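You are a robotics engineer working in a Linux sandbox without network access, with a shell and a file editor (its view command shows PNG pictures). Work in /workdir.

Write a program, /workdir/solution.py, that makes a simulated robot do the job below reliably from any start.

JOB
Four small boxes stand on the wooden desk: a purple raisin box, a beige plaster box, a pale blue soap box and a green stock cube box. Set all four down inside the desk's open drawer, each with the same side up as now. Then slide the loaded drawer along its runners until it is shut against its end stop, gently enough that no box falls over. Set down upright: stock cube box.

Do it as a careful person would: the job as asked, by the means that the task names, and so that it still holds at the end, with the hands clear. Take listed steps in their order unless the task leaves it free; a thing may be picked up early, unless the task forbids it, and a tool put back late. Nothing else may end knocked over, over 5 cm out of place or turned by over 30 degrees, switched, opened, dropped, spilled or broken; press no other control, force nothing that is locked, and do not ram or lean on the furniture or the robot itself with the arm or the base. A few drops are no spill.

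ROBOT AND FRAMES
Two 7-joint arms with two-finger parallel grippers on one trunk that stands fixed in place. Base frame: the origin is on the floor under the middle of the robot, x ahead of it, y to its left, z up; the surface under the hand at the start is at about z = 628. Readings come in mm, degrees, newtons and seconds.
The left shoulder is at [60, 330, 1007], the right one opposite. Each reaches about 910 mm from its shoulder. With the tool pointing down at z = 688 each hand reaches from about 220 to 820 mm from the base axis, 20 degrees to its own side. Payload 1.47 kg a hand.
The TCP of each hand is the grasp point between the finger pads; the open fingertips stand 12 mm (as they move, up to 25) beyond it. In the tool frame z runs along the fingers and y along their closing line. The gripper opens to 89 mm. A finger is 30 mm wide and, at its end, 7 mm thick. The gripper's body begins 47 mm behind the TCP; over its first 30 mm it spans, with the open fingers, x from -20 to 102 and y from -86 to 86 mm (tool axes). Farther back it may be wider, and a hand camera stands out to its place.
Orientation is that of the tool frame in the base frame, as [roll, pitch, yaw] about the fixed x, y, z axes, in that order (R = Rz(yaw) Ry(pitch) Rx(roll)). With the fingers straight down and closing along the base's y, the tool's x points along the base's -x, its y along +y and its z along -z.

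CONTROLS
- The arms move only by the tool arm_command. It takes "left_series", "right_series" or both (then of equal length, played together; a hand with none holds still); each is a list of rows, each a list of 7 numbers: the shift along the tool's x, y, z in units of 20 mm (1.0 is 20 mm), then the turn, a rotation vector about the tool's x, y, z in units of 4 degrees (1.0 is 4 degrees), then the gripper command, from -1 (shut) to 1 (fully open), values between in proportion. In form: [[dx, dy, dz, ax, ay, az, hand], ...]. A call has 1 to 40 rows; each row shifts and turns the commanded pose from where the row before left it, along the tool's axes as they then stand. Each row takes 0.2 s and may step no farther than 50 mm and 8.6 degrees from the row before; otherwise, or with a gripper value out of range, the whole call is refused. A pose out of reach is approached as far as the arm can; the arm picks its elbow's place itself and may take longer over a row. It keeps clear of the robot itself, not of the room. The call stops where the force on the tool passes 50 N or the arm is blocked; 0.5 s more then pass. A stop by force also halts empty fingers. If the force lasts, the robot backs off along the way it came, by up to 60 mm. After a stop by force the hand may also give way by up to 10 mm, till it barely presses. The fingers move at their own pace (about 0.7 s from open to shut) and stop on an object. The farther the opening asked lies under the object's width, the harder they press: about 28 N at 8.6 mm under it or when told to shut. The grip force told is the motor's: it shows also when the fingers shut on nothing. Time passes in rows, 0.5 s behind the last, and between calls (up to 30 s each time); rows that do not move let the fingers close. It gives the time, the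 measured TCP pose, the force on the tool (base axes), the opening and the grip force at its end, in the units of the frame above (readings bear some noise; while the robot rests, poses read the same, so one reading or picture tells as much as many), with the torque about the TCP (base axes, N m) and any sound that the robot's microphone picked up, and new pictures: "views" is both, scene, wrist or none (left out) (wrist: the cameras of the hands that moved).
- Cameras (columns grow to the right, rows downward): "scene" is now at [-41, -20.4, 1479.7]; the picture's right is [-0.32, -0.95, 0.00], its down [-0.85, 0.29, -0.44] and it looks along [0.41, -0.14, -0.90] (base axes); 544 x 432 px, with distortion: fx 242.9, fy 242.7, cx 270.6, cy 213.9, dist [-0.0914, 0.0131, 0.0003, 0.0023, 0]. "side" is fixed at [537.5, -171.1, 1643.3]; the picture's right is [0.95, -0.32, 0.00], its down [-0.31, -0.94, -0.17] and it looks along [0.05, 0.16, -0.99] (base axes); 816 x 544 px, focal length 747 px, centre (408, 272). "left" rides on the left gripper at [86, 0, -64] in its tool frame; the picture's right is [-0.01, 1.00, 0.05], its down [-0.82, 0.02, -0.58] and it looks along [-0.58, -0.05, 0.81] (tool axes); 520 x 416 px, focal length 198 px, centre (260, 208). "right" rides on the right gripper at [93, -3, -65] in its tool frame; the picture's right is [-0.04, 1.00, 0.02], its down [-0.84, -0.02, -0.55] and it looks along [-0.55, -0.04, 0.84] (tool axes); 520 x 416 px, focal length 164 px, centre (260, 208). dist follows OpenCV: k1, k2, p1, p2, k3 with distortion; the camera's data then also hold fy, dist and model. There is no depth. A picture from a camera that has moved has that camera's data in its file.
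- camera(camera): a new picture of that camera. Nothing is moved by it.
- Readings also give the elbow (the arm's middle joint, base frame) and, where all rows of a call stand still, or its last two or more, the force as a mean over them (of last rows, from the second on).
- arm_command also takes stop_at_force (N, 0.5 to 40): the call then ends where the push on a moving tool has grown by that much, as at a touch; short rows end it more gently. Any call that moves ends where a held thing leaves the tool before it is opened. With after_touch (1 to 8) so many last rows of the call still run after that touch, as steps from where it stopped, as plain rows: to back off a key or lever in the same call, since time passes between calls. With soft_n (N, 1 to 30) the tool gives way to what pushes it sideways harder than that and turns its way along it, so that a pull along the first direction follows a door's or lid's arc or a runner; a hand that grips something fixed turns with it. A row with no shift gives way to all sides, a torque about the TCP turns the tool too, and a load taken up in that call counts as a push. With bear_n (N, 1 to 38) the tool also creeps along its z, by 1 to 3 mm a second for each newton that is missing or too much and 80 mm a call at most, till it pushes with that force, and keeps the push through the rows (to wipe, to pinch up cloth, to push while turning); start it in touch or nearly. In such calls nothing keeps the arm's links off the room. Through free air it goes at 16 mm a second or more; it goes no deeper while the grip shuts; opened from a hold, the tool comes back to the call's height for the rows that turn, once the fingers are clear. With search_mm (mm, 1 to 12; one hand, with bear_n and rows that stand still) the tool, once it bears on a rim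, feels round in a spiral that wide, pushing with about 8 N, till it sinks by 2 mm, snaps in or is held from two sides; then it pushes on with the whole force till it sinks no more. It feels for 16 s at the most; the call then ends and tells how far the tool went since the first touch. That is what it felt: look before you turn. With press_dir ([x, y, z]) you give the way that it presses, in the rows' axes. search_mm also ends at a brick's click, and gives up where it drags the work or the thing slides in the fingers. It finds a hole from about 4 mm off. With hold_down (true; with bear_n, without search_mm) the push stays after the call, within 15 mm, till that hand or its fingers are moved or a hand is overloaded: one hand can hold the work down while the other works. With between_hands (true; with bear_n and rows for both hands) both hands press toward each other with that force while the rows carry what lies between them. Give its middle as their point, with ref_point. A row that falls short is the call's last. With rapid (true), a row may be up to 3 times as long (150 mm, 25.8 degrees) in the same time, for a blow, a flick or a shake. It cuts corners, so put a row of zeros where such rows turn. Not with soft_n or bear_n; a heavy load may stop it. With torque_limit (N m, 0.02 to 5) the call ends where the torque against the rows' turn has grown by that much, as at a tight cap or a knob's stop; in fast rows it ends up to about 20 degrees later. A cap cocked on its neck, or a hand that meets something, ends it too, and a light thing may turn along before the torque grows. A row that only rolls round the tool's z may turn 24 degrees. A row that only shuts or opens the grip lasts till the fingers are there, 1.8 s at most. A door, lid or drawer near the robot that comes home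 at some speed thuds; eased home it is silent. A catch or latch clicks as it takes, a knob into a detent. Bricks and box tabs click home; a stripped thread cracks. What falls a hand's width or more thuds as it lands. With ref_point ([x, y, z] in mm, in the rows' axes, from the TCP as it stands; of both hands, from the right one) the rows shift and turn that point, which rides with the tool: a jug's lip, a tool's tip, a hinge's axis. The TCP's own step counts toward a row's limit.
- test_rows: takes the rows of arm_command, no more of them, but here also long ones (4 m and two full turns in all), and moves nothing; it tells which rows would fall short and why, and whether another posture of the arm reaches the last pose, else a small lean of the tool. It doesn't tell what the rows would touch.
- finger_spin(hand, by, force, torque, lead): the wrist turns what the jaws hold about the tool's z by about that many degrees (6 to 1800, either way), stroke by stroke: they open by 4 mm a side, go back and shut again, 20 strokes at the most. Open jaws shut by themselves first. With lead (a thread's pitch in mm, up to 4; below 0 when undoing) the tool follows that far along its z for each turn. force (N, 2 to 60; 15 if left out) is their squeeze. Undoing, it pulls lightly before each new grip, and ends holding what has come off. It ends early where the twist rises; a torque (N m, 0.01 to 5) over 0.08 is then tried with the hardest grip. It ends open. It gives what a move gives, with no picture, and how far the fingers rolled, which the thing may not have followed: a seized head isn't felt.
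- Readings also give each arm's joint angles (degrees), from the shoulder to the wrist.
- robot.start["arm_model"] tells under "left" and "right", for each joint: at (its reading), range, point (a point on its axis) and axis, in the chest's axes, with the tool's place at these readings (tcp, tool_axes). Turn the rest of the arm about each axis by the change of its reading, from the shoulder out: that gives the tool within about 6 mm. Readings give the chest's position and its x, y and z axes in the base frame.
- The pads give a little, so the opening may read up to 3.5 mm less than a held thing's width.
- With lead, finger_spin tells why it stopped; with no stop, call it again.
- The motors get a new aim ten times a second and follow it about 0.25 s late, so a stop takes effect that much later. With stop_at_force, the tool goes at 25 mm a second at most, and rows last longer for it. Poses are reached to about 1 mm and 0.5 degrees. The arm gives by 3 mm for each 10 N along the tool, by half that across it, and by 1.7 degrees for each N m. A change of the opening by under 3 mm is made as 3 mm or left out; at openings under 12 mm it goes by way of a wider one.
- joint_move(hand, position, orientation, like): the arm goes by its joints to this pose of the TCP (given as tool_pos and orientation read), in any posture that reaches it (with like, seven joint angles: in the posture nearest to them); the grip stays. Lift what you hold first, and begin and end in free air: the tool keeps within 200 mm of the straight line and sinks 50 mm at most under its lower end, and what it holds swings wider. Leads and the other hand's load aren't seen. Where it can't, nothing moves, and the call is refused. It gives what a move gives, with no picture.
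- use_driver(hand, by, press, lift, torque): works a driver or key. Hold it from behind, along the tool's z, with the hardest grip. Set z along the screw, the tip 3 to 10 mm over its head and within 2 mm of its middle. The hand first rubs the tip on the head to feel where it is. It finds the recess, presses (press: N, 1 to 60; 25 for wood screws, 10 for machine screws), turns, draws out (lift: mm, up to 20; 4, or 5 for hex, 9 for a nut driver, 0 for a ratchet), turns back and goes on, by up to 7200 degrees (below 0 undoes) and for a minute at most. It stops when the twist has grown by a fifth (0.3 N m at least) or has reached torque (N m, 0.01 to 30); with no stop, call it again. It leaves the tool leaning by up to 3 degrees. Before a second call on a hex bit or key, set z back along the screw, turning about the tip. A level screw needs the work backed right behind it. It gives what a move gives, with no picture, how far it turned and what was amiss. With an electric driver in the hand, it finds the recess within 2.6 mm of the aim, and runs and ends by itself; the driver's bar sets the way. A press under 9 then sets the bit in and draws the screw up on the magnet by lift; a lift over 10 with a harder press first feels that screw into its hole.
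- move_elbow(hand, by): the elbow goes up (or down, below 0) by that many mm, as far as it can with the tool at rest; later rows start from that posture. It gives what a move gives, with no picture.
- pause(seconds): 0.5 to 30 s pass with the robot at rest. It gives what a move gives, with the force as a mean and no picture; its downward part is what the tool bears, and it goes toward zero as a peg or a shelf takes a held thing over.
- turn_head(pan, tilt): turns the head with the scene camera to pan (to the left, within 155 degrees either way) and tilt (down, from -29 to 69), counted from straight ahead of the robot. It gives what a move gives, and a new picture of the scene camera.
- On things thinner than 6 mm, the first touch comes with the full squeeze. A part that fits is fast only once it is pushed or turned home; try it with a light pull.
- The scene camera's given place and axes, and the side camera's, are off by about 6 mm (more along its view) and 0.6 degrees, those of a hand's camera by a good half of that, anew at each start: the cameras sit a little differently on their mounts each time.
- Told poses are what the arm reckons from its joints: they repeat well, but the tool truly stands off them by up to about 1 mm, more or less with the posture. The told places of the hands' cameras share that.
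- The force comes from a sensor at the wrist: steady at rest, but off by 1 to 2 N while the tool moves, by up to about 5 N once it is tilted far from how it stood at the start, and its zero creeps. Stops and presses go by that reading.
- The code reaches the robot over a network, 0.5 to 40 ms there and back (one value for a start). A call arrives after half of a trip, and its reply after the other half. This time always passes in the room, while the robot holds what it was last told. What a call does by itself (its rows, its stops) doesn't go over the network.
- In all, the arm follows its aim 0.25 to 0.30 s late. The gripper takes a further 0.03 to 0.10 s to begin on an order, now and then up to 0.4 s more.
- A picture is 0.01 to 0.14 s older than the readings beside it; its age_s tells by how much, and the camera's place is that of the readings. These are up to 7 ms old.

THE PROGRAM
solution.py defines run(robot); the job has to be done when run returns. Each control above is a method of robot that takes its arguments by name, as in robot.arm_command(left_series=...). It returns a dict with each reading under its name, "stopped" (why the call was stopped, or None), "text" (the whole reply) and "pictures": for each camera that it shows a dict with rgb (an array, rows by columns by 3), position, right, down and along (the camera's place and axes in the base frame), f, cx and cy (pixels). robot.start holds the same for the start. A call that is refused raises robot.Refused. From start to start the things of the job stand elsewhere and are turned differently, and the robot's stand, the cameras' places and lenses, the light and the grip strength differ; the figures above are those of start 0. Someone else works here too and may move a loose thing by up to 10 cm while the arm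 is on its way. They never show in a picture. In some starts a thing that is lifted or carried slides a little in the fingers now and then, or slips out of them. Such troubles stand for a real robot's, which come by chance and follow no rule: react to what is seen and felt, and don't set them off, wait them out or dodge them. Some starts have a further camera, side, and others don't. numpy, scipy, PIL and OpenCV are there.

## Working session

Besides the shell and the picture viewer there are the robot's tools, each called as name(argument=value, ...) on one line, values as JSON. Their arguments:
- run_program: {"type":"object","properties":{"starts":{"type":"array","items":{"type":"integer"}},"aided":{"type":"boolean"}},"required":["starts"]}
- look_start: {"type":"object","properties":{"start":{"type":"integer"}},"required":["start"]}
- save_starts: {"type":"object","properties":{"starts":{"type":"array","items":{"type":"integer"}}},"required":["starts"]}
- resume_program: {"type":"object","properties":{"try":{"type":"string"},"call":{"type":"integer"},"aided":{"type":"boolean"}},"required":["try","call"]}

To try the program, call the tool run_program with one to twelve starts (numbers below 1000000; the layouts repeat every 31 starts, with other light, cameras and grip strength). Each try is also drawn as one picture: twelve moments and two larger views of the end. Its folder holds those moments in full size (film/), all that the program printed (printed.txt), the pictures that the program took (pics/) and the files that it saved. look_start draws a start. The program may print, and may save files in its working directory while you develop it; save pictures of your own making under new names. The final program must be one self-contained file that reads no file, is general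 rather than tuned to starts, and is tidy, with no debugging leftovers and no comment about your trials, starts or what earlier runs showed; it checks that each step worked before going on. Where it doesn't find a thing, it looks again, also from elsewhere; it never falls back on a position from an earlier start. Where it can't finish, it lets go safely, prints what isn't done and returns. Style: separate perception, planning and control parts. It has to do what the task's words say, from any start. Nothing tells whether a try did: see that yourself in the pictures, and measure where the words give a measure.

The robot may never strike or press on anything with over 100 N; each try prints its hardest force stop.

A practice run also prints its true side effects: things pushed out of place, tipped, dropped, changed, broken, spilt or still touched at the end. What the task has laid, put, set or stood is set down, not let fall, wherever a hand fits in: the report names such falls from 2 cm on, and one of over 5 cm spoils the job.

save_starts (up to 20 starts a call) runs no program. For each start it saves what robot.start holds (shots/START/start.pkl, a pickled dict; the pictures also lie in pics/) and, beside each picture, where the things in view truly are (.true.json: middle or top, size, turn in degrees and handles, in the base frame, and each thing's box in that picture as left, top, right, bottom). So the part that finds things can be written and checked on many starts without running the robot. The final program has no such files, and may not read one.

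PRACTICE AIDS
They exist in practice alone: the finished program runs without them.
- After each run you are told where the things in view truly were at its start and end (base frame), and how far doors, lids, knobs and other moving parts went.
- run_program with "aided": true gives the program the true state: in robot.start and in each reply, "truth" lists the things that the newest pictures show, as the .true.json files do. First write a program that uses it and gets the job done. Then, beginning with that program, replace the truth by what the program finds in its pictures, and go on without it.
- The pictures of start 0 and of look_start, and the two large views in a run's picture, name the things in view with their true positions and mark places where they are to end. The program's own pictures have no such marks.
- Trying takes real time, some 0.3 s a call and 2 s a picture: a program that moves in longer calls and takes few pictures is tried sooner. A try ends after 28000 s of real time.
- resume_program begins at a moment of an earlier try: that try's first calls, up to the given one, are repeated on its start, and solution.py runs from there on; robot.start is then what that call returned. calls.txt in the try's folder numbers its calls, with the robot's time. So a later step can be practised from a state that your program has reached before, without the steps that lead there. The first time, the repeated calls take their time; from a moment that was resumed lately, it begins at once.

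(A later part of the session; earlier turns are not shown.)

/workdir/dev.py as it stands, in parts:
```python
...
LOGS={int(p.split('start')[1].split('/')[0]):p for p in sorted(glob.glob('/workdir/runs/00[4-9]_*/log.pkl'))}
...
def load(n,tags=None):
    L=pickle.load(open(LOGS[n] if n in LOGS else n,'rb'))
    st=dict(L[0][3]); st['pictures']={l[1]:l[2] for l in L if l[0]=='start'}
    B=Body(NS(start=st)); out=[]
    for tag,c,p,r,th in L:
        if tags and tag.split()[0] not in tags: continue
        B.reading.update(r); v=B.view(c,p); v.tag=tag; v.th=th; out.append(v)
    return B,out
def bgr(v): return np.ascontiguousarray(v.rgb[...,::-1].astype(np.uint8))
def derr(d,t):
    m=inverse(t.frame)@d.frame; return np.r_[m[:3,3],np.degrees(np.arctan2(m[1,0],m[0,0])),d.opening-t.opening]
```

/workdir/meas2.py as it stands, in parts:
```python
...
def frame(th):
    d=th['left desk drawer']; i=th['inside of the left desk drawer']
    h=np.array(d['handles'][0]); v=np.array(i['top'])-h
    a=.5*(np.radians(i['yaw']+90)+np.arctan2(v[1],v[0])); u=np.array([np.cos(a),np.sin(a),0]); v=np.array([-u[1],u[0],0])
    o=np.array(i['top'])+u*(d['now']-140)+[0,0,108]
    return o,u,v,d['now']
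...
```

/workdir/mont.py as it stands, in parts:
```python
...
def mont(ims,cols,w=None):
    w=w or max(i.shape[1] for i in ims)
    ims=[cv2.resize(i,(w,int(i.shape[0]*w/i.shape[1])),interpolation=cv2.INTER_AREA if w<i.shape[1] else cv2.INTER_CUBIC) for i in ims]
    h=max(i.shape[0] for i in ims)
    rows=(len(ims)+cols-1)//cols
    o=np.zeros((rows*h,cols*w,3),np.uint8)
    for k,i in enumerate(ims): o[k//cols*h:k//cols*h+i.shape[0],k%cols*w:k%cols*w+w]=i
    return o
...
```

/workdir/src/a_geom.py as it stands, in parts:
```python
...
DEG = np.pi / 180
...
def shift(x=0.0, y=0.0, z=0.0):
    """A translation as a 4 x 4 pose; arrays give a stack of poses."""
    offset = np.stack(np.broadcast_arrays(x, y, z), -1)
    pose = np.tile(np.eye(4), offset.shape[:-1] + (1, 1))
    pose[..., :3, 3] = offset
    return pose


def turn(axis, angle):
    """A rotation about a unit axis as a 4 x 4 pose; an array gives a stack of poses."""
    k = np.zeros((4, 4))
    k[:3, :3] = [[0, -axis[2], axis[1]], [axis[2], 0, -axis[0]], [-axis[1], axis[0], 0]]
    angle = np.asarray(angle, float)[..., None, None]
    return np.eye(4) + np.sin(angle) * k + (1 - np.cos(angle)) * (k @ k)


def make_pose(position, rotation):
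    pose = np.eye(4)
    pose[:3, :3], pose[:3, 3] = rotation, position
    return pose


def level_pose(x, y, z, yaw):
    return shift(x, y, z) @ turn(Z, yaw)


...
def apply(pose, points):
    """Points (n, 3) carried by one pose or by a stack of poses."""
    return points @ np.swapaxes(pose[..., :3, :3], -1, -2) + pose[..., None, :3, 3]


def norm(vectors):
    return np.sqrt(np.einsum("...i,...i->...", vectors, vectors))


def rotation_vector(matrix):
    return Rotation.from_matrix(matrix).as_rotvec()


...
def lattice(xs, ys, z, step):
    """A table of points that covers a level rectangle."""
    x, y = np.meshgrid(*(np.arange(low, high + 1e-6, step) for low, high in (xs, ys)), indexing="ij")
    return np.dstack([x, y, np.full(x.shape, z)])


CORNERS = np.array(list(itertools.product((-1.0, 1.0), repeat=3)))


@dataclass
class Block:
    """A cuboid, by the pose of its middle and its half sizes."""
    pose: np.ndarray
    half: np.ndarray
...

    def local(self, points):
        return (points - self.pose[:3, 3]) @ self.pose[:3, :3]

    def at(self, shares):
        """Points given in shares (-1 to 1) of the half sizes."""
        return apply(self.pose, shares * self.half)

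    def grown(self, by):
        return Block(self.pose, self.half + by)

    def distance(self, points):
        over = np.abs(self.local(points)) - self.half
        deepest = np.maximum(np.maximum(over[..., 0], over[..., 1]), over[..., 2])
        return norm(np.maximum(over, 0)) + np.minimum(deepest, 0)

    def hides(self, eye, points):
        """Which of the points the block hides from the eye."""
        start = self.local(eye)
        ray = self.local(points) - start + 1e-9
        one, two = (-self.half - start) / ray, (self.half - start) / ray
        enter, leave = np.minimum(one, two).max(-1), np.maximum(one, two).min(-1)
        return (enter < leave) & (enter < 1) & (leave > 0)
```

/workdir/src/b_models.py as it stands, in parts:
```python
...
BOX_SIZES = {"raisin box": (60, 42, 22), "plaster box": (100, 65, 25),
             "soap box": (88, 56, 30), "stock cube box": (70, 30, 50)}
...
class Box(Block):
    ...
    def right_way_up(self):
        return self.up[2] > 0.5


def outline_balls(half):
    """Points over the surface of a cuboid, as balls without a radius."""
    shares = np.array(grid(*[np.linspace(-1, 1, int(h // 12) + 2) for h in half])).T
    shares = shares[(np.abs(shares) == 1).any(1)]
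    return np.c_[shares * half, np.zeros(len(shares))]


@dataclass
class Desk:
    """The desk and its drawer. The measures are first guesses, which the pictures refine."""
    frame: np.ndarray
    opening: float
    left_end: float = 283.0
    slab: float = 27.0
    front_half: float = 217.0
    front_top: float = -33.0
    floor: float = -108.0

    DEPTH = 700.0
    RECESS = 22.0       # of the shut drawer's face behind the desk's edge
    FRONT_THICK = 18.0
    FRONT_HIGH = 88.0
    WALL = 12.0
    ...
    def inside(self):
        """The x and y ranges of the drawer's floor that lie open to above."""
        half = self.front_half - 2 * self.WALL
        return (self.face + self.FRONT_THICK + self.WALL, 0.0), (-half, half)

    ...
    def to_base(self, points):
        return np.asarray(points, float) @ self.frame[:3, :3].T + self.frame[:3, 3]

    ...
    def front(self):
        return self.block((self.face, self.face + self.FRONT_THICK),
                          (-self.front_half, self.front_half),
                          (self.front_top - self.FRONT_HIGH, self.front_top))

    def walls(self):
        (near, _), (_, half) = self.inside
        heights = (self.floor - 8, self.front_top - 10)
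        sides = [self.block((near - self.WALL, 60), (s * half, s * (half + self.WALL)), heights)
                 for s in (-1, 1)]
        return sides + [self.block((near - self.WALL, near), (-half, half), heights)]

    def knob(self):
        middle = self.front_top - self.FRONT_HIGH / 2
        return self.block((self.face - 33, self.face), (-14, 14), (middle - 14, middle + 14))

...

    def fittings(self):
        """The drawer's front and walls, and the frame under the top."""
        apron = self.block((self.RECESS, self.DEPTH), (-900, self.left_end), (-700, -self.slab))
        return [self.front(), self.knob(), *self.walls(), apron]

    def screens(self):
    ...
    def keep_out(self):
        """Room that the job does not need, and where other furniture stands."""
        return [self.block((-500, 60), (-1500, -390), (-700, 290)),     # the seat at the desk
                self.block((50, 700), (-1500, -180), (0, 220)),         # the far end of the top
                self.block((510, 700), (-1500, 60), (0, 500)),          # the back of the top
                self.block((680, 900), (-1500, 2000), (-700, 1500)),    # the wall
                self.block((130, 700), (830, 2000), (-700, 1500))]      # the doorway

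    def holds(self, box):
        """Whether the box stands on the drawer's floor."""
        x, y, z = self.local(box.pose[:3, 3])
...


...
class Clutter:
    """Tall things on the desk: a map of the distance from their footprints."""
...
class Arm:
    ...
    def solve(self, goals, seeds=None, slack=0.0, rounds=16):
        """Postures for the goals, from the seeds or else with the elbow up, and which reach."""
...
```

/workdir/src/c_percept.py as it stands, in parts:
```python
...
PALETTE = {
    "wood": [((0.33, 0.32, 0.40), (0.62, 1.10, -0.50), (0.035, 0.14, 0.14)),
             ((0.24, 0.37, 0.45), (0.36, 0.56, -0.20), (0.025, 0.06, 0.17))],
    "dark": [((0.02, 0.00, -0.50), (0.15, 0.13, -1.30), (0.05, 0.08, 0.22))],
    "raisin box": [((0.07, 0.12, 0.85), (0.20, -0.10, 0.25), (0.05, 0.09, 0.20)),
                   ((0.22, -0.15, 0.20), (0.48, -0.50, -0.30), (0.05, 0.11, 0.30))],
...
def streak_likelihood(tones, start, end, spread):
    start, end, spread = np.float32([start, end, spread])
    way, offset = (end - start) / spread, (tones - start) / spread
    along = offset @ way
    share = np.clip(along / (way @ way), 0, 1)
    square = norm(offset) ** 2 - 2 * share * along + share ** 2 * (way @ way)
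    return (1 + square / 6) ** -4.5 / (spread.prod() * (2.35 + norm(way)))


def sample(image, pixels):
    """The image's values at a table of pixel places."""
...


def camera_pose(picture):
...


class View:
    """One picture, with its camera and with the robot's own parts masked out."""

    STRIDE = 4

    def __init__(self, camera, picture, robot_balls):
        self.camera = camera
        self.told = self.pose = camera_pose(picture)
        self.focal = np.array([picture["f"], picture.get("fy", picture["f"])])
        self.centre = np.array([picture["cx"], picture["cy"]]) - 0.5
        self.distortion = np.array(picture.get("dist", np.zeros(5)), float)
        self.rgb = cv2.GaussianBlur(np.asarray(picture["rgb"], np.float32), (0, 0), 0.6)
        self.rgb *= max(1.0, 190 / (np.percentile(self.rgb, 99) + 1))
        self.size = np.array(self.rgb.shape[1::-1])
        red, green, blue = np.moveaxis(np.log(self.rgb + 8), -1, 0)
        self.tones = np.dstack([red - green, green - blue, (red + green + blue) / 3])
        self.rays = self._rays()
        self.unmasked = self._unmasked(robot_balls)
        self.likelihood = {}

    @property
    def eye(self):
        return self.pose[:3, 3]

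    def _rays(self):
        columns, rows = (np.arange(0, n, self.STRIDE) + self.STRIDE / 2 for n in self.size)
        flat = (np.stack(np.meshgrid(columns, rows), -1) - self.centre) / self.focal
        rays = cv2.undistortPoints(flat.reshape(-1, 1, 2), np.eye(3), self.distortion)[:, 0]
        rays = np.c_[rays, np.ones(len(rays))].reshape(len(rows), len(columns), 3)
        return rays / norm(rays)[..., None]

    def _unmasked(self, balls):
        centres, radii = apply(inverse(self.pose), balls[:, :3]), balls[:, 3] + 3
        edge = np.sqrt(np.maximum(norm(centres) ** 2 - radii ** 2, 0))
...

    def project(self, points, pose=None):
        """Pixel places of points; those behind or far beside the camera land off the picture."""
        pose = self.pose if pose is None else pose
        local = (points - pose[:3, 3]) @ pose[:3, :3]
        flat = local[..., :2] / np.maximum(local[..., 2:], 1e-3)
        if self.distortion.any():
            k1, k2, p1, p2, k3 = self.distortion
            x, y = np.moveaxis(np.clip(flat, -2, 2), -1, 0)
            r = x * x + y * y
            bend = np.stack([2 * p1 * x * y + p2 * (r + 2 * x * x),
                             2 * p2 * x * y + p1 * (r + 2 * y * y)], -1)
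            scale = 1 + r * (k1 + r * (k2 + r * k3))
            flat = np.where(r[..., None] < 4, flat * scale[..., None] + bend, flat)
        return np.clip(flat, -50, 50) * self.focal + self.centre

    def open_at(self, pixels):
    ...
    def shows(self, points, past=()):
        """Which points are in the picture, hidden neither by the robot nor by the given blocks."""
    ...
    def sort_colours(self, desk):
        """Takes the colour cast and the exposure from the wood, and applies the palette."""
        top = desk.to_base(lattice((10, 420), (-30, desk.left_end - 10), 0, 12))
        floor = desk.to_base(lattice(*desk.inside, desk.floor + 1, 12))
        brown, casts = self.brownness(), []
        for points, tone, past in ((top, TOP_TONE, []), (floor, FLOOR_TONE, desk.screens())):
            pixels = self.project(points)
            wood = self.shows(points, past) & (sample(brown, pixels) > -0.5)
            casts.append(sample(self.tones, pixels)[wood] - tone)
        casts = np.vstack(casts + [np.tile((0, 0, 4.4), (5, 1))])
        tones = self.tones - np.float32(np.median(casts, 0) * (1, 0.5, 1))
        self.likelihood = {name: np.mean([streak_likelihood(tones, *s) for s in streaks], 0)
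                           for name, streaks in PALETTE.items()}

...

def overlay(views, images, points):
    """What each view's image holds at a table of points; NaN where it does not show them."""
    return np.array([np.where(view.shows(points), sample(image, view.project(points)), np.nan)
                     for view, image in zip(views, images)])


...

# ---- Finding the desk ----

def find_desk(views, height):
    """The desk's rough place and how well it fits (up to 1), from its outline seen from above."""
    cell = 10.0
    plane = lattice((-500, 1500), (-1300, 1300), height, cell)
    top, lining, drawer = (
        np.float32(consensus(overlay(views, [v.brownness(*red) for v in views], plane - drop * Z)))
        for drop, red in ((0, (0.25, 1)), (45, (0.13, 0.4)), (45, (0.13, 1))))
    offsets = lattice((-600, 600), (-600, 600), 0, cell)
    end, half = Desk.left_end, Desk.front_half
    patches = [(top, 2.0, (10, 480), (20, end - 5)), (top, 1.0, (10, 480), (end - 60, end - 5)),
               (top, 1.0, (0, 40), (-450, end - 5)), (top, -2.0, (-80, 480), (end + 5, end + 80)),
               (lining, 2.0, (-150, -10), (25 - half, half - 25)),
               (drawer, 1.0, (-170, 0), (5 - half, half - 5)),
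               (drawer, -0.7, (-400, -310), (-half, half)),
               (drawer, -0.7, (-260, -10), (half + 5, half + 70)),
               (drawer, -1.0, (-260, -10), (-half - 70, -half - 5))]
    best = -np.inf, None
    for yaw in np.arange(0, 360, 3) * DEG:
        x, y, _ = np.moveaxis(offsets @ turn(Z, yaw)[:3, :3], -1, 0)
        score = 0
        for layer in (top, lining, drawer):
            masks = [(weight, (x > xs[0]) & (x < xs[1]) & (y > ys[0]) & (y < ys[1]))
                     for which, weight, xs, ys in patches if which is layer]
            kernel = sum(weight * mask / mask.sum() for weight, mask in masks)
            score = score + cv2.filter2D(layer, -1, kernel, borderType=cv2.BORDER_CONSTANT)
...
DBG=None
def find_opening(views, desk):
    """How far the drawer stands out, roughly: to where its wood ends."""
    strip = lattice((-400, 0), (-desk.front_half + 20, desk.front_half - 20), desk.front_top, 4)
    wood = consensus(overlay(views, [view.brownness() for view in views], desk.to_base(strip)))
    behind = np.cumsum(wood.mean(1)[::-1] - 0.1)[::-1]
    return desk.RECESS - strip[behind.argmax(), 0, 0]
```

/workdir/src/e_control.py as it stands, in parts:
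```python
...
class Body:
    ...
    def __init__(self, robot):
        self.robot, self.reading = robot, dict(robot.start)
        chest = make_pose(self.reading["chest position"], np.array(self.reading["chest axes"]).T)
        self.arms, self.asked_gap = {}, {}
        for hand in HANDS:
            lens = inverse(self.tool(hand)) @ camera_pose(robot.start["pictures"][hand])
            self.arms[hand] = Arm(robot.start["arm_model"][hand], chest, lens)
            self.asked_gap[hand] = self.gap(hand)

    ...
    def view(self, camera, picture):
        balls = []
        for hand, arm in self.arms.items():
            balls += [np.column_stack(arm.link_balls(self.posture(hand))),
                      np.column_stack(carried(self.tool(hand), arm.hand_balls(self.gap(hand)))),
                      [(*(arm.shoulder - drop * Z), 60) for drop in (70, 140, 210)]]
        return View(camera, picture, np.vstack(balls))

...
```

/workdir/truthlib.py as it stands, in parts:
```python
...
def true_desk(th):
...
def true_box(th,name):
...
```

```bash
cd /workdir && python3 - <<'E'
s=open('/workdir/src/a_geom.py').read()
s=s.replace('''CORNERS = np.array(list(itertools.product((-1.0, 1.0), repeat=3)))


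@dataclass
class Block:''','''CORNERS = np.array(list(itertools.product((-1.0, 1.0), repeat=3)))
EDGES = np.array([pair for pair in itertools.combinations(range(8), 2)
                  if norm(CORNERS[pair[0]] - CORNERS[pair[1]]) == 2])


@dataclass(eq=False)
class Block:''')
s=s.replace('''    def hides(self, eye, points):
        """Which of the points the block hides from the eye."""''','''    def edges(self, count):
        """For `count` points on each edge: place, direction, and the normals of the two faces."""
        one, two = CORNERS[EDGES.T]
        shares = one + ((np.arange(count) + 0.5) / count)[:, None, None] * (two - one)
        faces = np.array([np.diag(middle)[middle != 0] for middle in (one + two) / 2])
        axes = np.concatenate([(two - one)[:, None] / 2, faces], 1) @ self.pose[:3, :3].T
        return np.concatenate([self.at(shares.reshape(-1, 3))[:, None],
                               np.tile(axes, (count, 1, 1))], 1)

    def hides(self, eye, points):
        """Which of the points the block hides from the eye."""''')
open('/workdir/src/a_geom.py','w').write(s)

s=open('/workdir/src/b_models.py').read()
s=s.replace('''@dataclass
class Box(Block):''','''def heading(pose):
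    return np.arctan2(pose[1, 0], pose[0, 0])


@dataclass(eq=False)
class Box(Block):''')
s=s.replace('''        return self.up[2] > 0.5
''','''        return self.up[2] > 0.5

    @property
    def middle(self):
        return self.pose[:3, 3]

    @property
    def measures(self):
        """The middle of its foot, its heading and its half sizes."""
        return np.r_[self.middle - self.half[2] * Z, heading(self.pose), self.half]

    @measures.setter
    def measures(self, values):
        self.half = values[4:]
        self.pose = level_pose(*values[:4]) @ shift(z=self.half[2])

    def expected(self):
        """What the measures are taken to be before any picture, and how nearly."""
        half = np.sort(BOX_SIZES[self.name])[np.argsort(np.argsort(self.half))] / 2
        return np.r_[self.measures[:4], half], np.r_[20, 20, 20, 0.3, 0.02 * half]

    def parts(self):
        """The blocks to trace in pictures, each with its colours and its points to an edge."""
        return [(self, tuple(BOX_SIZES), 9)]
''')
a=s.index('@dataclass\nclass Desk'); b=s.index('    @property\n    def face')
s=s[:a]+'''@dataclass(eq=False)
class Desk:
    """The desk and its drawer. The sizes are first guesses, which the pictures refine."""
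    frame: np.ndarray
    opening: float
    floor: float = -108.0
    left_end: float = 283.0
    slab: float = 27.0
    front_half: float = 217.0
    front_top: float = -33.0
    FRONT_THICK: float = 18.0
    FRONT_HIGH: float = 88.0
    wall_top: float = -43.0
    wall_half: float = 205.0
    WALL: float = 12.0

    SIZES = ("floor", "left_end", "slab", "front_half", "front_top", "FRONT_THICK", "FRONT_HIGH", "wall_top", "wall_half")
    DEPTH = 700.0
    RECESS = 17.0       # of the shut drawer's face behind the desk's edge

    @property
    def measures(self):
        return np.r_[self.frame[:3, 3], heading(self.frame), self.opening,
                     [getattr(self, size) for size in self.SIZES]]

    @measures.setter
    def measures(self, values):
        self.frame, self.opening = level_pose(*values[:4]), values[4]
        vars(self).update(zip(self.SIZES, values[5:]))

    def expected(self):
        sizes = np.array([getattr(Desk, size) for size in self.SIZES])
        return np.r_[self.measures[:5], sizes], np.r_[20, 20, 6, 0.1, 20, 1 + 0.01 * np.abs(sizes)]

    def parts(self):
        near_top = self.block((0, 1200), (-700, self.left_end), (-self.slab, 0))
        body = self.block((self.face + self.FRONT_THICK, 200), (-self.wall_half, self.wall_half),
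                          (self.floor - 8, self.wall_top))
        return [(near_top, ("veneer",), 60), (self.front(), ("veneer",), 16), (body, ("lining",), 24)]

'''+s[b:]
s=s.replace("half = self.front_half - 2 * self.WALL","half = self.wall_half - self.WALL")
s=s.replace("heights = (self.floor - 8, self.front_top - 10)","heights = (self.floor - 8, self.wall_top)")
s=s.replace('''    def fittings(self):
        """The drawer's front and walls, and the frame under the top."""
        apron = self.block((self.RECESS, self.DEPTH), (-900, self.left_end), (-700, -self.slab))
        return [self.front(), self.knob(), *self.walls(), apron]
''','''    def underframe(self):
        return self.block((self.RECESS, self.DEPTH), (-900, self.left_end - 10), (-700, -self.slab))

    def fittings(self):
        return [self.front(), self.knob(), *self.walls(), self.underframe()]
''')
open('/workdir/src/b_models.py','w').write(s)

s=open('/workdir/src/c_percept.py').read()
s=s.replace('''    "wood": [((0.33, 0.32, 0.40), (0.62, 1.10, -0.50), (0.035, 0.14, 0.14)),
             ((0.24, 0.37, 0.45), (0.36, 0.56, -0.20), (0.025, 0.06, 0.17))],
''','''    "veneer": [((0.35, 0.32, 0.35), (0.62, 1.10, -0.50), (0.04, 0.15, 0.22))],
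    "lining": [((0.24, 0.37, 0.45), (0.35, 0.56, -0.20), (0.025, 0.07, 0.22))],
''')
a=s.index('        self.likelihood = {name'); b=s.index('def overlay')
s=s[:a]+'''        odds = {name: np.mean([streak_likelihood(tones, *streak) for streak in streaks], 0)
                for name, streaks in PALETTE.items()}
        total = sum(odds.values()) + 0.1
        self.shares = {name: np.float32(part / total) for name, part in odds.items()}

    def share(self, names):
        """For each pixel, the chance that it shows one of the named surfaces."""
        return sum(self.shares[name] for name in names)


'''+s[b:]
s=s.replace("self.likelihood = {}","self.shares = {}")
s=s.replace('''        self.told = self.pose = camera_pose(picture)
''','''        self.told = camera_pose(picture)
''').replace("def __init__(self, camera, picture, robot_balls):\n        self.camera = camera","def __init__(self, picture, mount, robot_balls):\n        self.mount = mount")
s=s.replace('''    @property
    def eye(self):''','''    @property
    def pose(self):
        return self.told @ self.mount.offset

    @property
    def eye(self):''')
s=s.replace('''class View:''','''class Mount:
    """How far a camera sits off its told place: a shift and a turn, in its own axes."""

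    def __init__(self, millimetres, degrees):
        self.spread = np.repeat([millimetres, degrees * DEG], 3)
        self.offset = np.eye(4)

    @property
    def measures(self):
        return np.r_[self.offset[:3, 3], rotation_vector(self.offset[:3, :3])]

    @measures.setter
    def measures(self, values):
        self.offset = make_pose(values[:3], Rotation.from_rotvec(values[3:]).as_matrix())

    def expected(self):
        return np.zeros(6), self.spread


class View:''')
s=s.replace('''    def project(self, points, pose=None):
        """Pixel places of points; those behind or far beside the camera land off the picture."""
        pose = self.pose if pose is None else pose
        local = (points - pose[:3, 3]) @ pose[:3, :3]
''','''    def local(self, points):
        return (points - self.eye) @ self.pose[:3, :3]

    def project(self, points):
        """Pixel places of points; those behind or far beside the camera land off the picture."""
        local = self.local(points)
''')
a=s.index('# ---- Finding the desk')
s=s[:a]+'''# ---- Fitting models to edges ----

@dataclass
class Trace:
    """Where points of a thing's outline were found in one view."""
    view: View
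    thing: object
    index: np.ndarray       # into the thing's edge points
    pixels: np.ndarray
    normals: np.ndarray
    sureness: np.ndarray    # from 0, where no edge showed, to 1
    spread: np.ndarray      # in pixels

    def errors(self, points):
        away = self.view.project(points) - self.pixels
        return (away * self.normals).sum(1) / self.spread

    def agrees(self):
        errors = self.errors(edge_points(self.thing)[self.index])
        return (self.sureness > 0.3) & (np.abs(errors) < 1.2)


def edge_points(thing):
    return np.vstack([block.edges(count)[:, 0] for block, _, count in thing.parts()])


def trace_outline(view, thing, reach, screens, backdrops):
    """Looks for a thing's outline within `reach` mm of where the model has it.

    Points are left out where a screen hides them or a backdrop of like colour lies behind them.
    """
    found, first = [], 0
    for block, colours, count in thing.parts():
        edges = block.edges(count)
        points, sight = edges[:, 0], edges[:, 0] - view.eye
        facing = np.einsum("nfi,ni->nf", edges[:, 2:], sight) < 0
        depth = view.local(points)[:, 2]
        usable = (facing[:, 0] != facing[:, 1]) & (depth > 40)
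        usable &= view.shows(points - 4 * sight / norm(sight)[:, None], screens)
        for backdrop in backdrops:
            usable &= ~backdrop.hides(view.eye, points + 0.6 * sight)
        index = np.flatnonzero(usable)
        if len(index):
            found.append((index + first, *find_edges(view, edges[index], colours, reach)))
        first += len(edges)
    return [Trace(view, thing, *map(np.concatenate, zip(*found)))] if found else []


def find_edges(view, edges, colours, reach):
    """Across each edge point, the sharpest step from these colours to others."""
    points = edges[:, 0]
    pixels = view.project(points)
    along = view.project(points + edges[:, 1]) - pixels
    along /= norm(along)[:, None] + 1e-9
    normals = along @ [[0, 1], [-1, 0]]
    outward = view.project(points + edges[:, 2] + edges[:, 3]) - pixels
    normals *= np.sign((normals * outward).sum(1))[:, None]
    scale = view.focal[0] / view.local(points)[:, 2]
    limit = np.clip(reach * scale, 2.5, 25)
    steps = np.arange(-limit.max() - 4, limit.max() + 4, 0.4)
    lines = pixels[:, None] + steps[:, None] * normals[:, None]
    inside, rgb = (np.mean([sample(image, lines + side * along[:, None]) for side in (-1.5, 0, 1.5)], 0)
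                   for image in (view.share(colours), view.rgb))
    contrast = ndimage.correlate1d(inside, np.r_[np.ones(10), 0, -np.ones(10)] / 10, axis=1)
    sharpness = norm(np.gradient(rgb, axis=1)) + 1.5
    merit = np.maximum(contrast, 0) ** 1.5 * sharpness * (np.abs(steps) < limit[:, None])
    best = np.arange(len(points)), merit.argmax(1)
    sureness = np.clip((contrast[best] - 0.15) / 0.4, 0, 1) * view.open_at(lines[best] + 2 * normals)
    return lines[best], normals, sureness, np.hypot(1.0, scale)


def adjust(traces, desk, tolerance):
    """Moves the things and the cameras' mounts so that the outlines fall on their traces."""
    things = list(dict.fromkeys([desk] + [trace.thing for trace in traces]))
    unknowns = things + list(dict.fromkeys(trace.view.mount for trace in traces))
    ends = np.cumsum([len(unknown.measures) for unknown in unknowns])
    columns = dict(zip(unknowns, np.split(np.arange(ends[-1]), ends[:-1])))
    for _ in range(3):
        values = np.concatenate([unknown.measures for unknown in unknowns])
        expected, spread = np.hstack([unknown.expected() for unknown in unknowns])
        rows, errors = [np.diag(1 / spread)], [(values - expected) / spread]
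        for box in things[1:]:
            resting = np.zeros((1, len(values)))    # its foot less the height of what it stands on
            resting[0, [columns[box][2], 2, 5]] = 4, -4, -4 * desk.holds(box)
            rows.append(resting)
            errors.append(resting @ values)
        shapes = {thing: edge_motions(thing) for thing in things}
        for trace in traces:
            points, motions = (part[trace.index] for part in shapes[trace.thing])
            error = trace.errors(points)
            pull = np.stack([(trace.errors(points + 0.1 * axis) - error) / 0.1 for axis in (X, Y, Z)], 1)
            axes = trace.view.pose[:3, :3]
            row = np.zeros((len(points), len(values)))
            row[:, columns[trace.thing]] = np.einsum("ni,nik->nk", pull, motions)
            row[:, columns[trace.view.mount]] = -np.c_[pull @ axes,
                                                       np.cross(points - trace.view.eye, pull) @ axes]
            weight = trace.sureness / (1 + (error / tolerance) ** 2)
            rows.append(row * weight[:, None])
            errors.append(error * weight)
        rows, errors = np.vstack(rows), np.concatenate(errors)
        values = values - np.linalg.solve(rows.T @ rows, rows.T @ errors)
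        for unknown in unknowns:
            unknown.measures = values[columns[unknown]]


def edge_motions(thing):
    """A thing's edge points, and how they move with each of its measures."""
    points, motions, probe = edge_points(thing), [], replace(thing)
    for step in 1e-3 * np.eye(len(thing.measures)):
        probe.measures = thing.measures + step
        motions.append((edge_points(probe) - points) / 1e-3)
    return points, np.stack(motions, -1)


def support(traces, thing):
    """The share of a thing's outline that showed where the model has it, and of how many points."""
    agrees = [a for trace in traces if trace.thing is thing for a in trace.agrees()]
    return sum(agrees) / max(len(agrees), 1), len(agrees)


'''+s[a:]
a=s.index('    best = -np.inf, None'); b=s.index('def find_opening')
s=s[:a]+'''    yaws, scores = np.arange(0, 360, 3) * DEG, []
    for axes in turn(Z, yaws)[:, :3, :3]:
        x, y, _ = np.moveaxis(offsets @ axes, -1, 0)
        score = 0
        for layer in (top, lining, drawer):
            masks = [(weight, (x > xs[0]) & (x < xs[1]) & (y > ys[0]) & (y < ys[1]))
                     for which, weight, xs, ys in patches if which is layer]
            kernel = sum(weight * mask / mask.sum() for weight, mask in masks)
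            score = score + cv2.filter2D(layer, -1, kernel, borderType=cv2.BORDER_CONSTANT)
        within_reach = (plane @ axes[:, 0] > 100) & (norm(plane[..., :2]) < 1100)
        scores.append(score * within_reach / sum(abs(patch[1]) for patch in patches))
    scores = np.array(scores)
    for _ in range(4):
        k, *spot = np.unravel_index(scores.argmax(), scores.shape)
        origin = plane[tuple(spot)]
        desk = Desk(level_pose(*origin, yaws[k]), 0.0)
        desk.opening = find_opening(views, desk)
        yield desk, scores.max()
        scores[(np.cos(yaws - yaws[k]) > 0.9)[:, None, None] & (norm(plane - origin) < 120)] = 0


'''+s[b:]
s=s.replace('''def find_desk(views, height):
    """The desk's rough place and how well it fits (up to 1), from its outline seen from above."""''','''def guess_desks(views, height):
    """Rough places for the desk, each with a score up to 1, from its outline seen from above."""''')
s+='''

def find_clutter(views, desk, boxes):
    """Tall things stand where the desk's top is covered in every view, and not by the boxes."""
    cell, corner = 2.0, (0, -200)
    points = desk.to_base(lattice((corner[0], 480), (corner[1], desk.left_end - 4), 0, cell))
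    wood = overlay(views, [view.share(("veneer", "lining")) for view in views], points)
    for layer, view in zip(wood, views):
        layer[~view.shows(points, [box.grown(1.5) for box in boxes])] = np.nan
    covered = (wood < 0.5).any(0) & ~(wood >= 0.5).any(0)
    disc = cv2.getStructuringElement(cv2.MORPH_ELLIPSE, (5, 5))
    covered = cv2.morphologyEx(np.uint8(covered), cv2.MORPH_OPEN, disc)
    footprints = np.zeros_like(covered)
    footprints[25:, 0] = 1
    for contour in cv2.findContours(covered, cv2.RETR_EXTERNAL, cv2.CHAIN_APPROX_SIMPLE)[0]:
        if cv2.contourArea(contour) * cell ** 2 > 900:
            cv2.fillPoly(footprints, [contour], 1)
    spacing = (ndimage.distance_transform_edt(1 - footprints)
               - ndimage.distance_transform_edt(footprints)) * cell
    return Clutter(desk.frame @ shift(*corner), cell, spacing)


# ---- Finding the boxes ----

class BoxSearch:
    """Searches views for boxes that stand on the desk's top or on the drawer's floor."""

    def __init__(self, views, desk, in_drawer):
        self.views, self.desk = views, desk
        self.random = np.random.default_rng(0)
        self.level = desk.floor if in_drawer else 0.0
        self.area = desk.inside if in_drawer else ((0, 480), (-170, desk.left_end))
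        self.weights = [self._weights(view, in_drawer) for view in views]

    def _weights(self, view, in_drawer):
        """How much each pixel tells: nothing where the robot or the desk is in the way."""
        desk, eye = self.desk, self.desk.local(view.eye)
        rays = view.rays @ (desk.frame[:3, :3].T @ view.pose[:3, :3]).T
        height = desk.wall_top if in_drawer else 25.0
        hits = eye + rays * (height - eye[2]) / np.minimum(rays[..., 2:], -1e-3)
        low, high = np.array(self.area).T
        outside = np.maximum(low - hits[..., :2], hits[..., :2] - high)
        if in_drawer:
            tells = (hits[..., 0] > low[0]) & (outside[..., 1] < 0)
            for screen in desk.top(), desk.front():
                tells &= ~screen.hides(view.eye, desk.to_base(hits))
        else:
            tells = outside.max(-1) < 50
        return cv2.resize(np.float32(tells & view.unmasked), tuple(view.size))

    def candidates(self, name, height=None):
        """Likely poses of a box: the area that each explains, and the box."""
        images = [weights * (0.7 * view.share([name]) + 0.6 * view.share(BOX_SIZES)
                             - 0.7 * view.share(("veneer", "lining")) - 0.3)
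                  for view, weights in zip(self.views, self.weights)]
        spots = self.desk.to_base(lattice(*self.area, self.level, 5))
        heat = np.nansum(overlay(self.views, images, spots + 20 * Z), 0)
        heat = cv2.GaussianBlur(heat, (0, 0), 2.2)
        peaks = (heat == ndimage.maximum_filter(heat, 13)) & (heat > max(0.1, 0.4 * heat.max()))
        sums, seen = ([image.cumsum(1) for image in group] for group in (images, self.weights))
        sizes, found = np.sort(BOX_SIZES[name])[::-1] / 2, []
        for seed in spots[peaks][np.argsort(-heat[peaks])[:3]]:
            stands = [self._climb(sums, seed, Box(np.eye(4), sizes[order], name))
                      for order in ([0, 1, 2], [0, 2, 1], [1, 2, 0])]
            area, box = max(stands, key=lambda stand: stand[0])
            shown = self._total(seen, box.at(CORNERS)[None], seed)[0]
            box.dbg=(round(area/shown,2),[round(a/area,2) for a,_ in stands],round(area))
            if area > max(0.4 * shown, 500):
                found.append((area, box))
        return found

    def _climb(self, sums, seed, box):
        """Sets the box where its outline takes in most evidence, near the seed."""
        best = np.c_[np.tile(seed[:2], (12, 1)), np.arange(12) * 15 * DEG]
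        for spread in (11, 7, 4, 2.5, 1.2):
            noise = self.random.normal(size=(12, *best.shape)) * spread * np.array([1, 1, 1.3 * DEG])
            tries = np.vstack([best, *(best + noise)])
            poses = level_pose(*tries.T[:2], seed[2] + box.half[2], tries[:, 2])
            totals = self._total(sums, apply(poses, CORNERS * box.half), seed)
            best = tries[np.argsort(-totals)[:6]]
        box.pose = poses[totals.argmax()]
        return totals.max(), box

    def _total(self, sums, corners, seed):
        """The evidence within the outlines of cuboids, over all views, in square mm."""
        total = np.zeros(len(corners))
        for view, running in zip(self.views, sums):
            depth = view.local(seed)[2]
            if depth > 60:
                total += outline_sums(running, view.project(corners)) * (depth / view.focal[0]) ** 2
        return total


def outline_sums(running, corners):
    """An image's sum within each cuboid's outline, from its running sums along the rows."""
    height, width = running.shape
    top, bottom = (np.clip(end(corners[..., 1], 1), 0, height - 1) for end in (np.min, np.max))
    rows = top[:, None] + (bottom - top)[:, None] * (np.arange(16) + 0.5) / 16
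    start, way = corners[:, EDGES[:, 0], None], np.diff(corners[:, EDGES], axis=2)
    share = (rows[:, None] - start[..., 1]) / (way[..., 1] + 1e-9)
    crossed, columns = np.abs(share - 0.5) <= 0.5, start[..., 0] + share * way[..., 0]
    left, right = (sample(running, np.dstack([np.clip(ends - 0.5, 0, width - 1), rows])) for ends in
                   (np.where(crossed, columns, width).min(1), np.where(crossed, columns, 0).max(1)))
    return (right - left).mean(1) * (bottom - top)


def find_boxes(views, desk, names, known=()):
    """Those of the named boxes that the views show, no two of them in one place."""
    searches = [BoxSearch(views, desk, in_drawer) for in_drawer in (False, True)]
    options = [[c for search in searches for c in search.candidates(name)] + [(0, None)]
               for name in names]

    def worth(choice):
        boxes = [box for _, box in choice if box] + list(known)
        clash = any(a.distance(b.middle) < 8 for a, b in itertools.permutations(boxes, 2))
        return -1 if clash else sum(area for area, _ in choice)

    return [box for _, box in max(itertools.product(*options), key=worth) if box]


class Scene:
    """What is known of the desk, the boxes and the things around them."""

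    DESK_HEIGHT = 740.0     # of a usual desk: where the search begins

    def __init__(self):
        self.desk, self.clutter = None, None
        self.boxes, self.traces = {}, []

    def _fit(self, views, desk, boxes, reaches):
        """Fits the desk and the boxes to new views and to the earlier traces."""
        for reach in reaches:
            fresh, screens = [], [screen.grown(-1) for screen in desk.screens()]
            for view in views:
                fresh += trace_outline(view, desk, reach, screens + desk.keep_out(), [desk.underframe()] + boxes)
                for box in boxes:
                    fresh += trace_outline(view, box, reach, [s.grown(4) for s in screens] if desk.holds(box) else [],
                                           [b.grown(3) for b in boxes if b is not box])
            adjust(self.traces + fresh, desk, max(1.0, reach / 5))
        return fresh

    def locate_desk(self, views):
        rated = []
        for desk, score in guess_desks(views, self.DESK_HEIGHT):
            if rated and score + 1 < max(rated)[0] + 0.0:
                break
            for view in views:
                view.mount.offset = np.eye(4)
                view.sort_colours(desk)
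            traces = self._fit(views, desk, [], (45, 30, 18, 10, 6))
            rated.append((score + support(traces, desk)[0], len(rated), desk, score))
        for view in views:
            view.mount.offset = np.eye(4)
        self.rated=rated
        self.desk = max(rated)[2]

    def survey(self, views):
        for view in views:
            view.sort_colours(self.desk)
        if not self.traces:
            self.desk.opening = find_opening(views, self.desk)
            self._fit(views, self.desk, [], (30, 18, 10, 6))
        boxes = find_boxes(views, self.desk, BOX_SIZES)
        fresh = self._fit(views, self.desk, boxes, (8, 5, 3))
        self.traces += fresh
        self.boxes = {box.name: box for box in boxes}
        self.clutter = find_clutter(views, self.desk, boxes)
'''
open('/workdir/src/c_percept.py','w').write(s)
s=open('/workdir/src/e_control.py').read()
s=s.replace("return View(camera, picture, np.vstack(balls))","return View(picture, self.mounts[camera], np.vstack(balls))")
s=s.replace('''        self.arms, self.asked_gap = {}, {}
''','''        self.arms, self.asked_gap = {}, {}
        self.mounts = {"scene": Mount(5, 0.45), "left": Mount(2.2, 0.25), "right": Mount(2.2, 0.25)}
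''')
open('/workdir/src/e_control.py','w').write(s)
s=open('/workdir/dev.py').read()
s=s.replace("if tags and tag.split()[0] not in tags: continue","if c=='side' or tags and tag.split()[0] not in tags: continue").replace("v.tag=tag;","v.tag=tag; v.camera=c;")
s+='''
def draw(v,traces,things=(),k=2):
    im=cv2.resize(np.clip(v.rgb[...,::-1],0,255).astype(np.uint8),None,fx=k,fy=k,interpolation=cv2.INTER_CUBIC)
    f=lambda p:tuple(int(x) for x in np.round((p+.5)*k-.5))
    for t in traces:
        if t.view is not v: continue
        m=v.project(edge_points(t.thing)[t.index])
        for p,q,a,su in zip(m,t.pixels,t.agrees(),t.sureness):
            if not a and su>.3: cv2.line(im,f(p),f(q),(255,0,255))
            cv2.circle(im,f(p),1,(0,255,0) if a else (0,0,255),-1)
    for b in things:
        c=v.project(b.at(CORNERS))
        for i,j in EDGES: cv2.line(im,f(c[i]),f(c[j]),(255,255,0),1,cv2.LINE_AA)
    return im
def berr(b,t):
    return np.r_[b.middle-t.middle,(np.degrees(heading(b.pose)-heading(t.pose))+90)%180-90,2*(b.half-t.half)]
'''
s=s.replace("v.rgb[...,::-1].astype(np.uint8))","np.clip(v.rgb[...,::-1],0,255).astype(np.uint8))")
open('/workdir/dev.py','w').write(s)
E
cat > t11.py <<'E'
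from dev import *
for n in (map(int,sys.argv[1:]) if sys.argv[1:] else LOGS):
    B,vs=load(n,['start','sv']); th=vs[-1].th; t=true_desk(th); S=Scene(); t0=time.time()
    S.locate_desk(vs[:3]); t1=time.time(); o=f"{n} {derr(S.desk,t).round()} {[(round(r[3],2),round(r[0]-r[3],2)) for r in S.rated]}".replace('np.float32','').replace('np.float64','')
    S.survey(vs[3:]); print(o,f'{t1-t0:.1f} {time.time()-t1:.1f}'); print('   ',derr(S.desk,t),S.desk.measures[5:],'%.2f'%support(S.traces,S.desk)[0],vs[3].mount.measures*[1,1,1,57,57,57])
    for k,b in S.boxes.items(): print('     ',k[:5],berr(b,true_box(th,k)),'%.2f'%support(S.traces,b)[0],str(b.dbg).replace('np.float64',''))
cv2.imwrite('v/m.png',mont([draw(v,S.traces) for v in vs[3:]],2))
E
python3 t11.py 3 14
```

```text
3 [-2.  3.  6. -0. -1.] [((0.46), (0.24)), ((0.41), (0.91)), ((0.41), (0.32)), ((0.35), (0.78))] 2.2 0.7
    [ 0.4  0.9  5.   0.2 -0.1] [-108.   282.2   27.1  217.7  -31.8   20.4   88.   -44.5  211.7] 0.78 [ 1.   0.7  1.2  0.1  0.2 -0.1]
      raisi [-0.3  1.   5.   1.9 -0.3 -0.3 -0.1] 0.82 ((0.59), [(1.0), (0.81), (0.52)], 6168)
      plast [-0.1  0.6  5.5 -0.1 -0.6 -1.1  0.1] 0.87 ((0.59), [(1.0), (0.47), (0.28)], 15489)
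      soap  [-0.5  0.2  5.1 -0.   0.9  0.3  0.2] 0.74 ((0.71), [(1.0), (0.78), (0.53)], 13736)
      stock [-1.4  0.5  4.5  0.5 -0.7 -1.  -0.8] 0.81 ((0.63), [(0.55), (1.0), (0.69)], 5647)
14 [-9.  4. -2. -1. -8.] [((0.76), (0.87))] 1.4 0.7
    [ 0.3 -0.7 -0.6 -0.3 -3.6] [-108.   281.4   27.2  216.   -30.6   17.7   88.   -45.1  210.2] 0.77 [-3.5  0.4  0.1 -0.1 -0.3 -0.3]
      raisi [-0.5 -0.5 -0.7 -0.   0.1 -0.7 -0.1] 0.80 ((0.62), [(1.0), (0.76), (0.54)], 6466)
      plast [ 0.2 -1.  -0.1 -0.5 -0.5 -1.7 -0.1] 0.92 ((0.51), [(1.0), (0.53), (0.46)], 11229)
      soap  [-0.1 -0.5 -0.7  0.2 -0.3  0.  -0.1] 0.86 ((0.77), [(1.0), (0.76), (0.52)], 16118)
      stock [-0.2 -0.8 -0.8 -0.1 -1.4 -0.5 -0.4] 0.89 ((0.73), [(0.59), (1.0), (0.69)], 10641)
```

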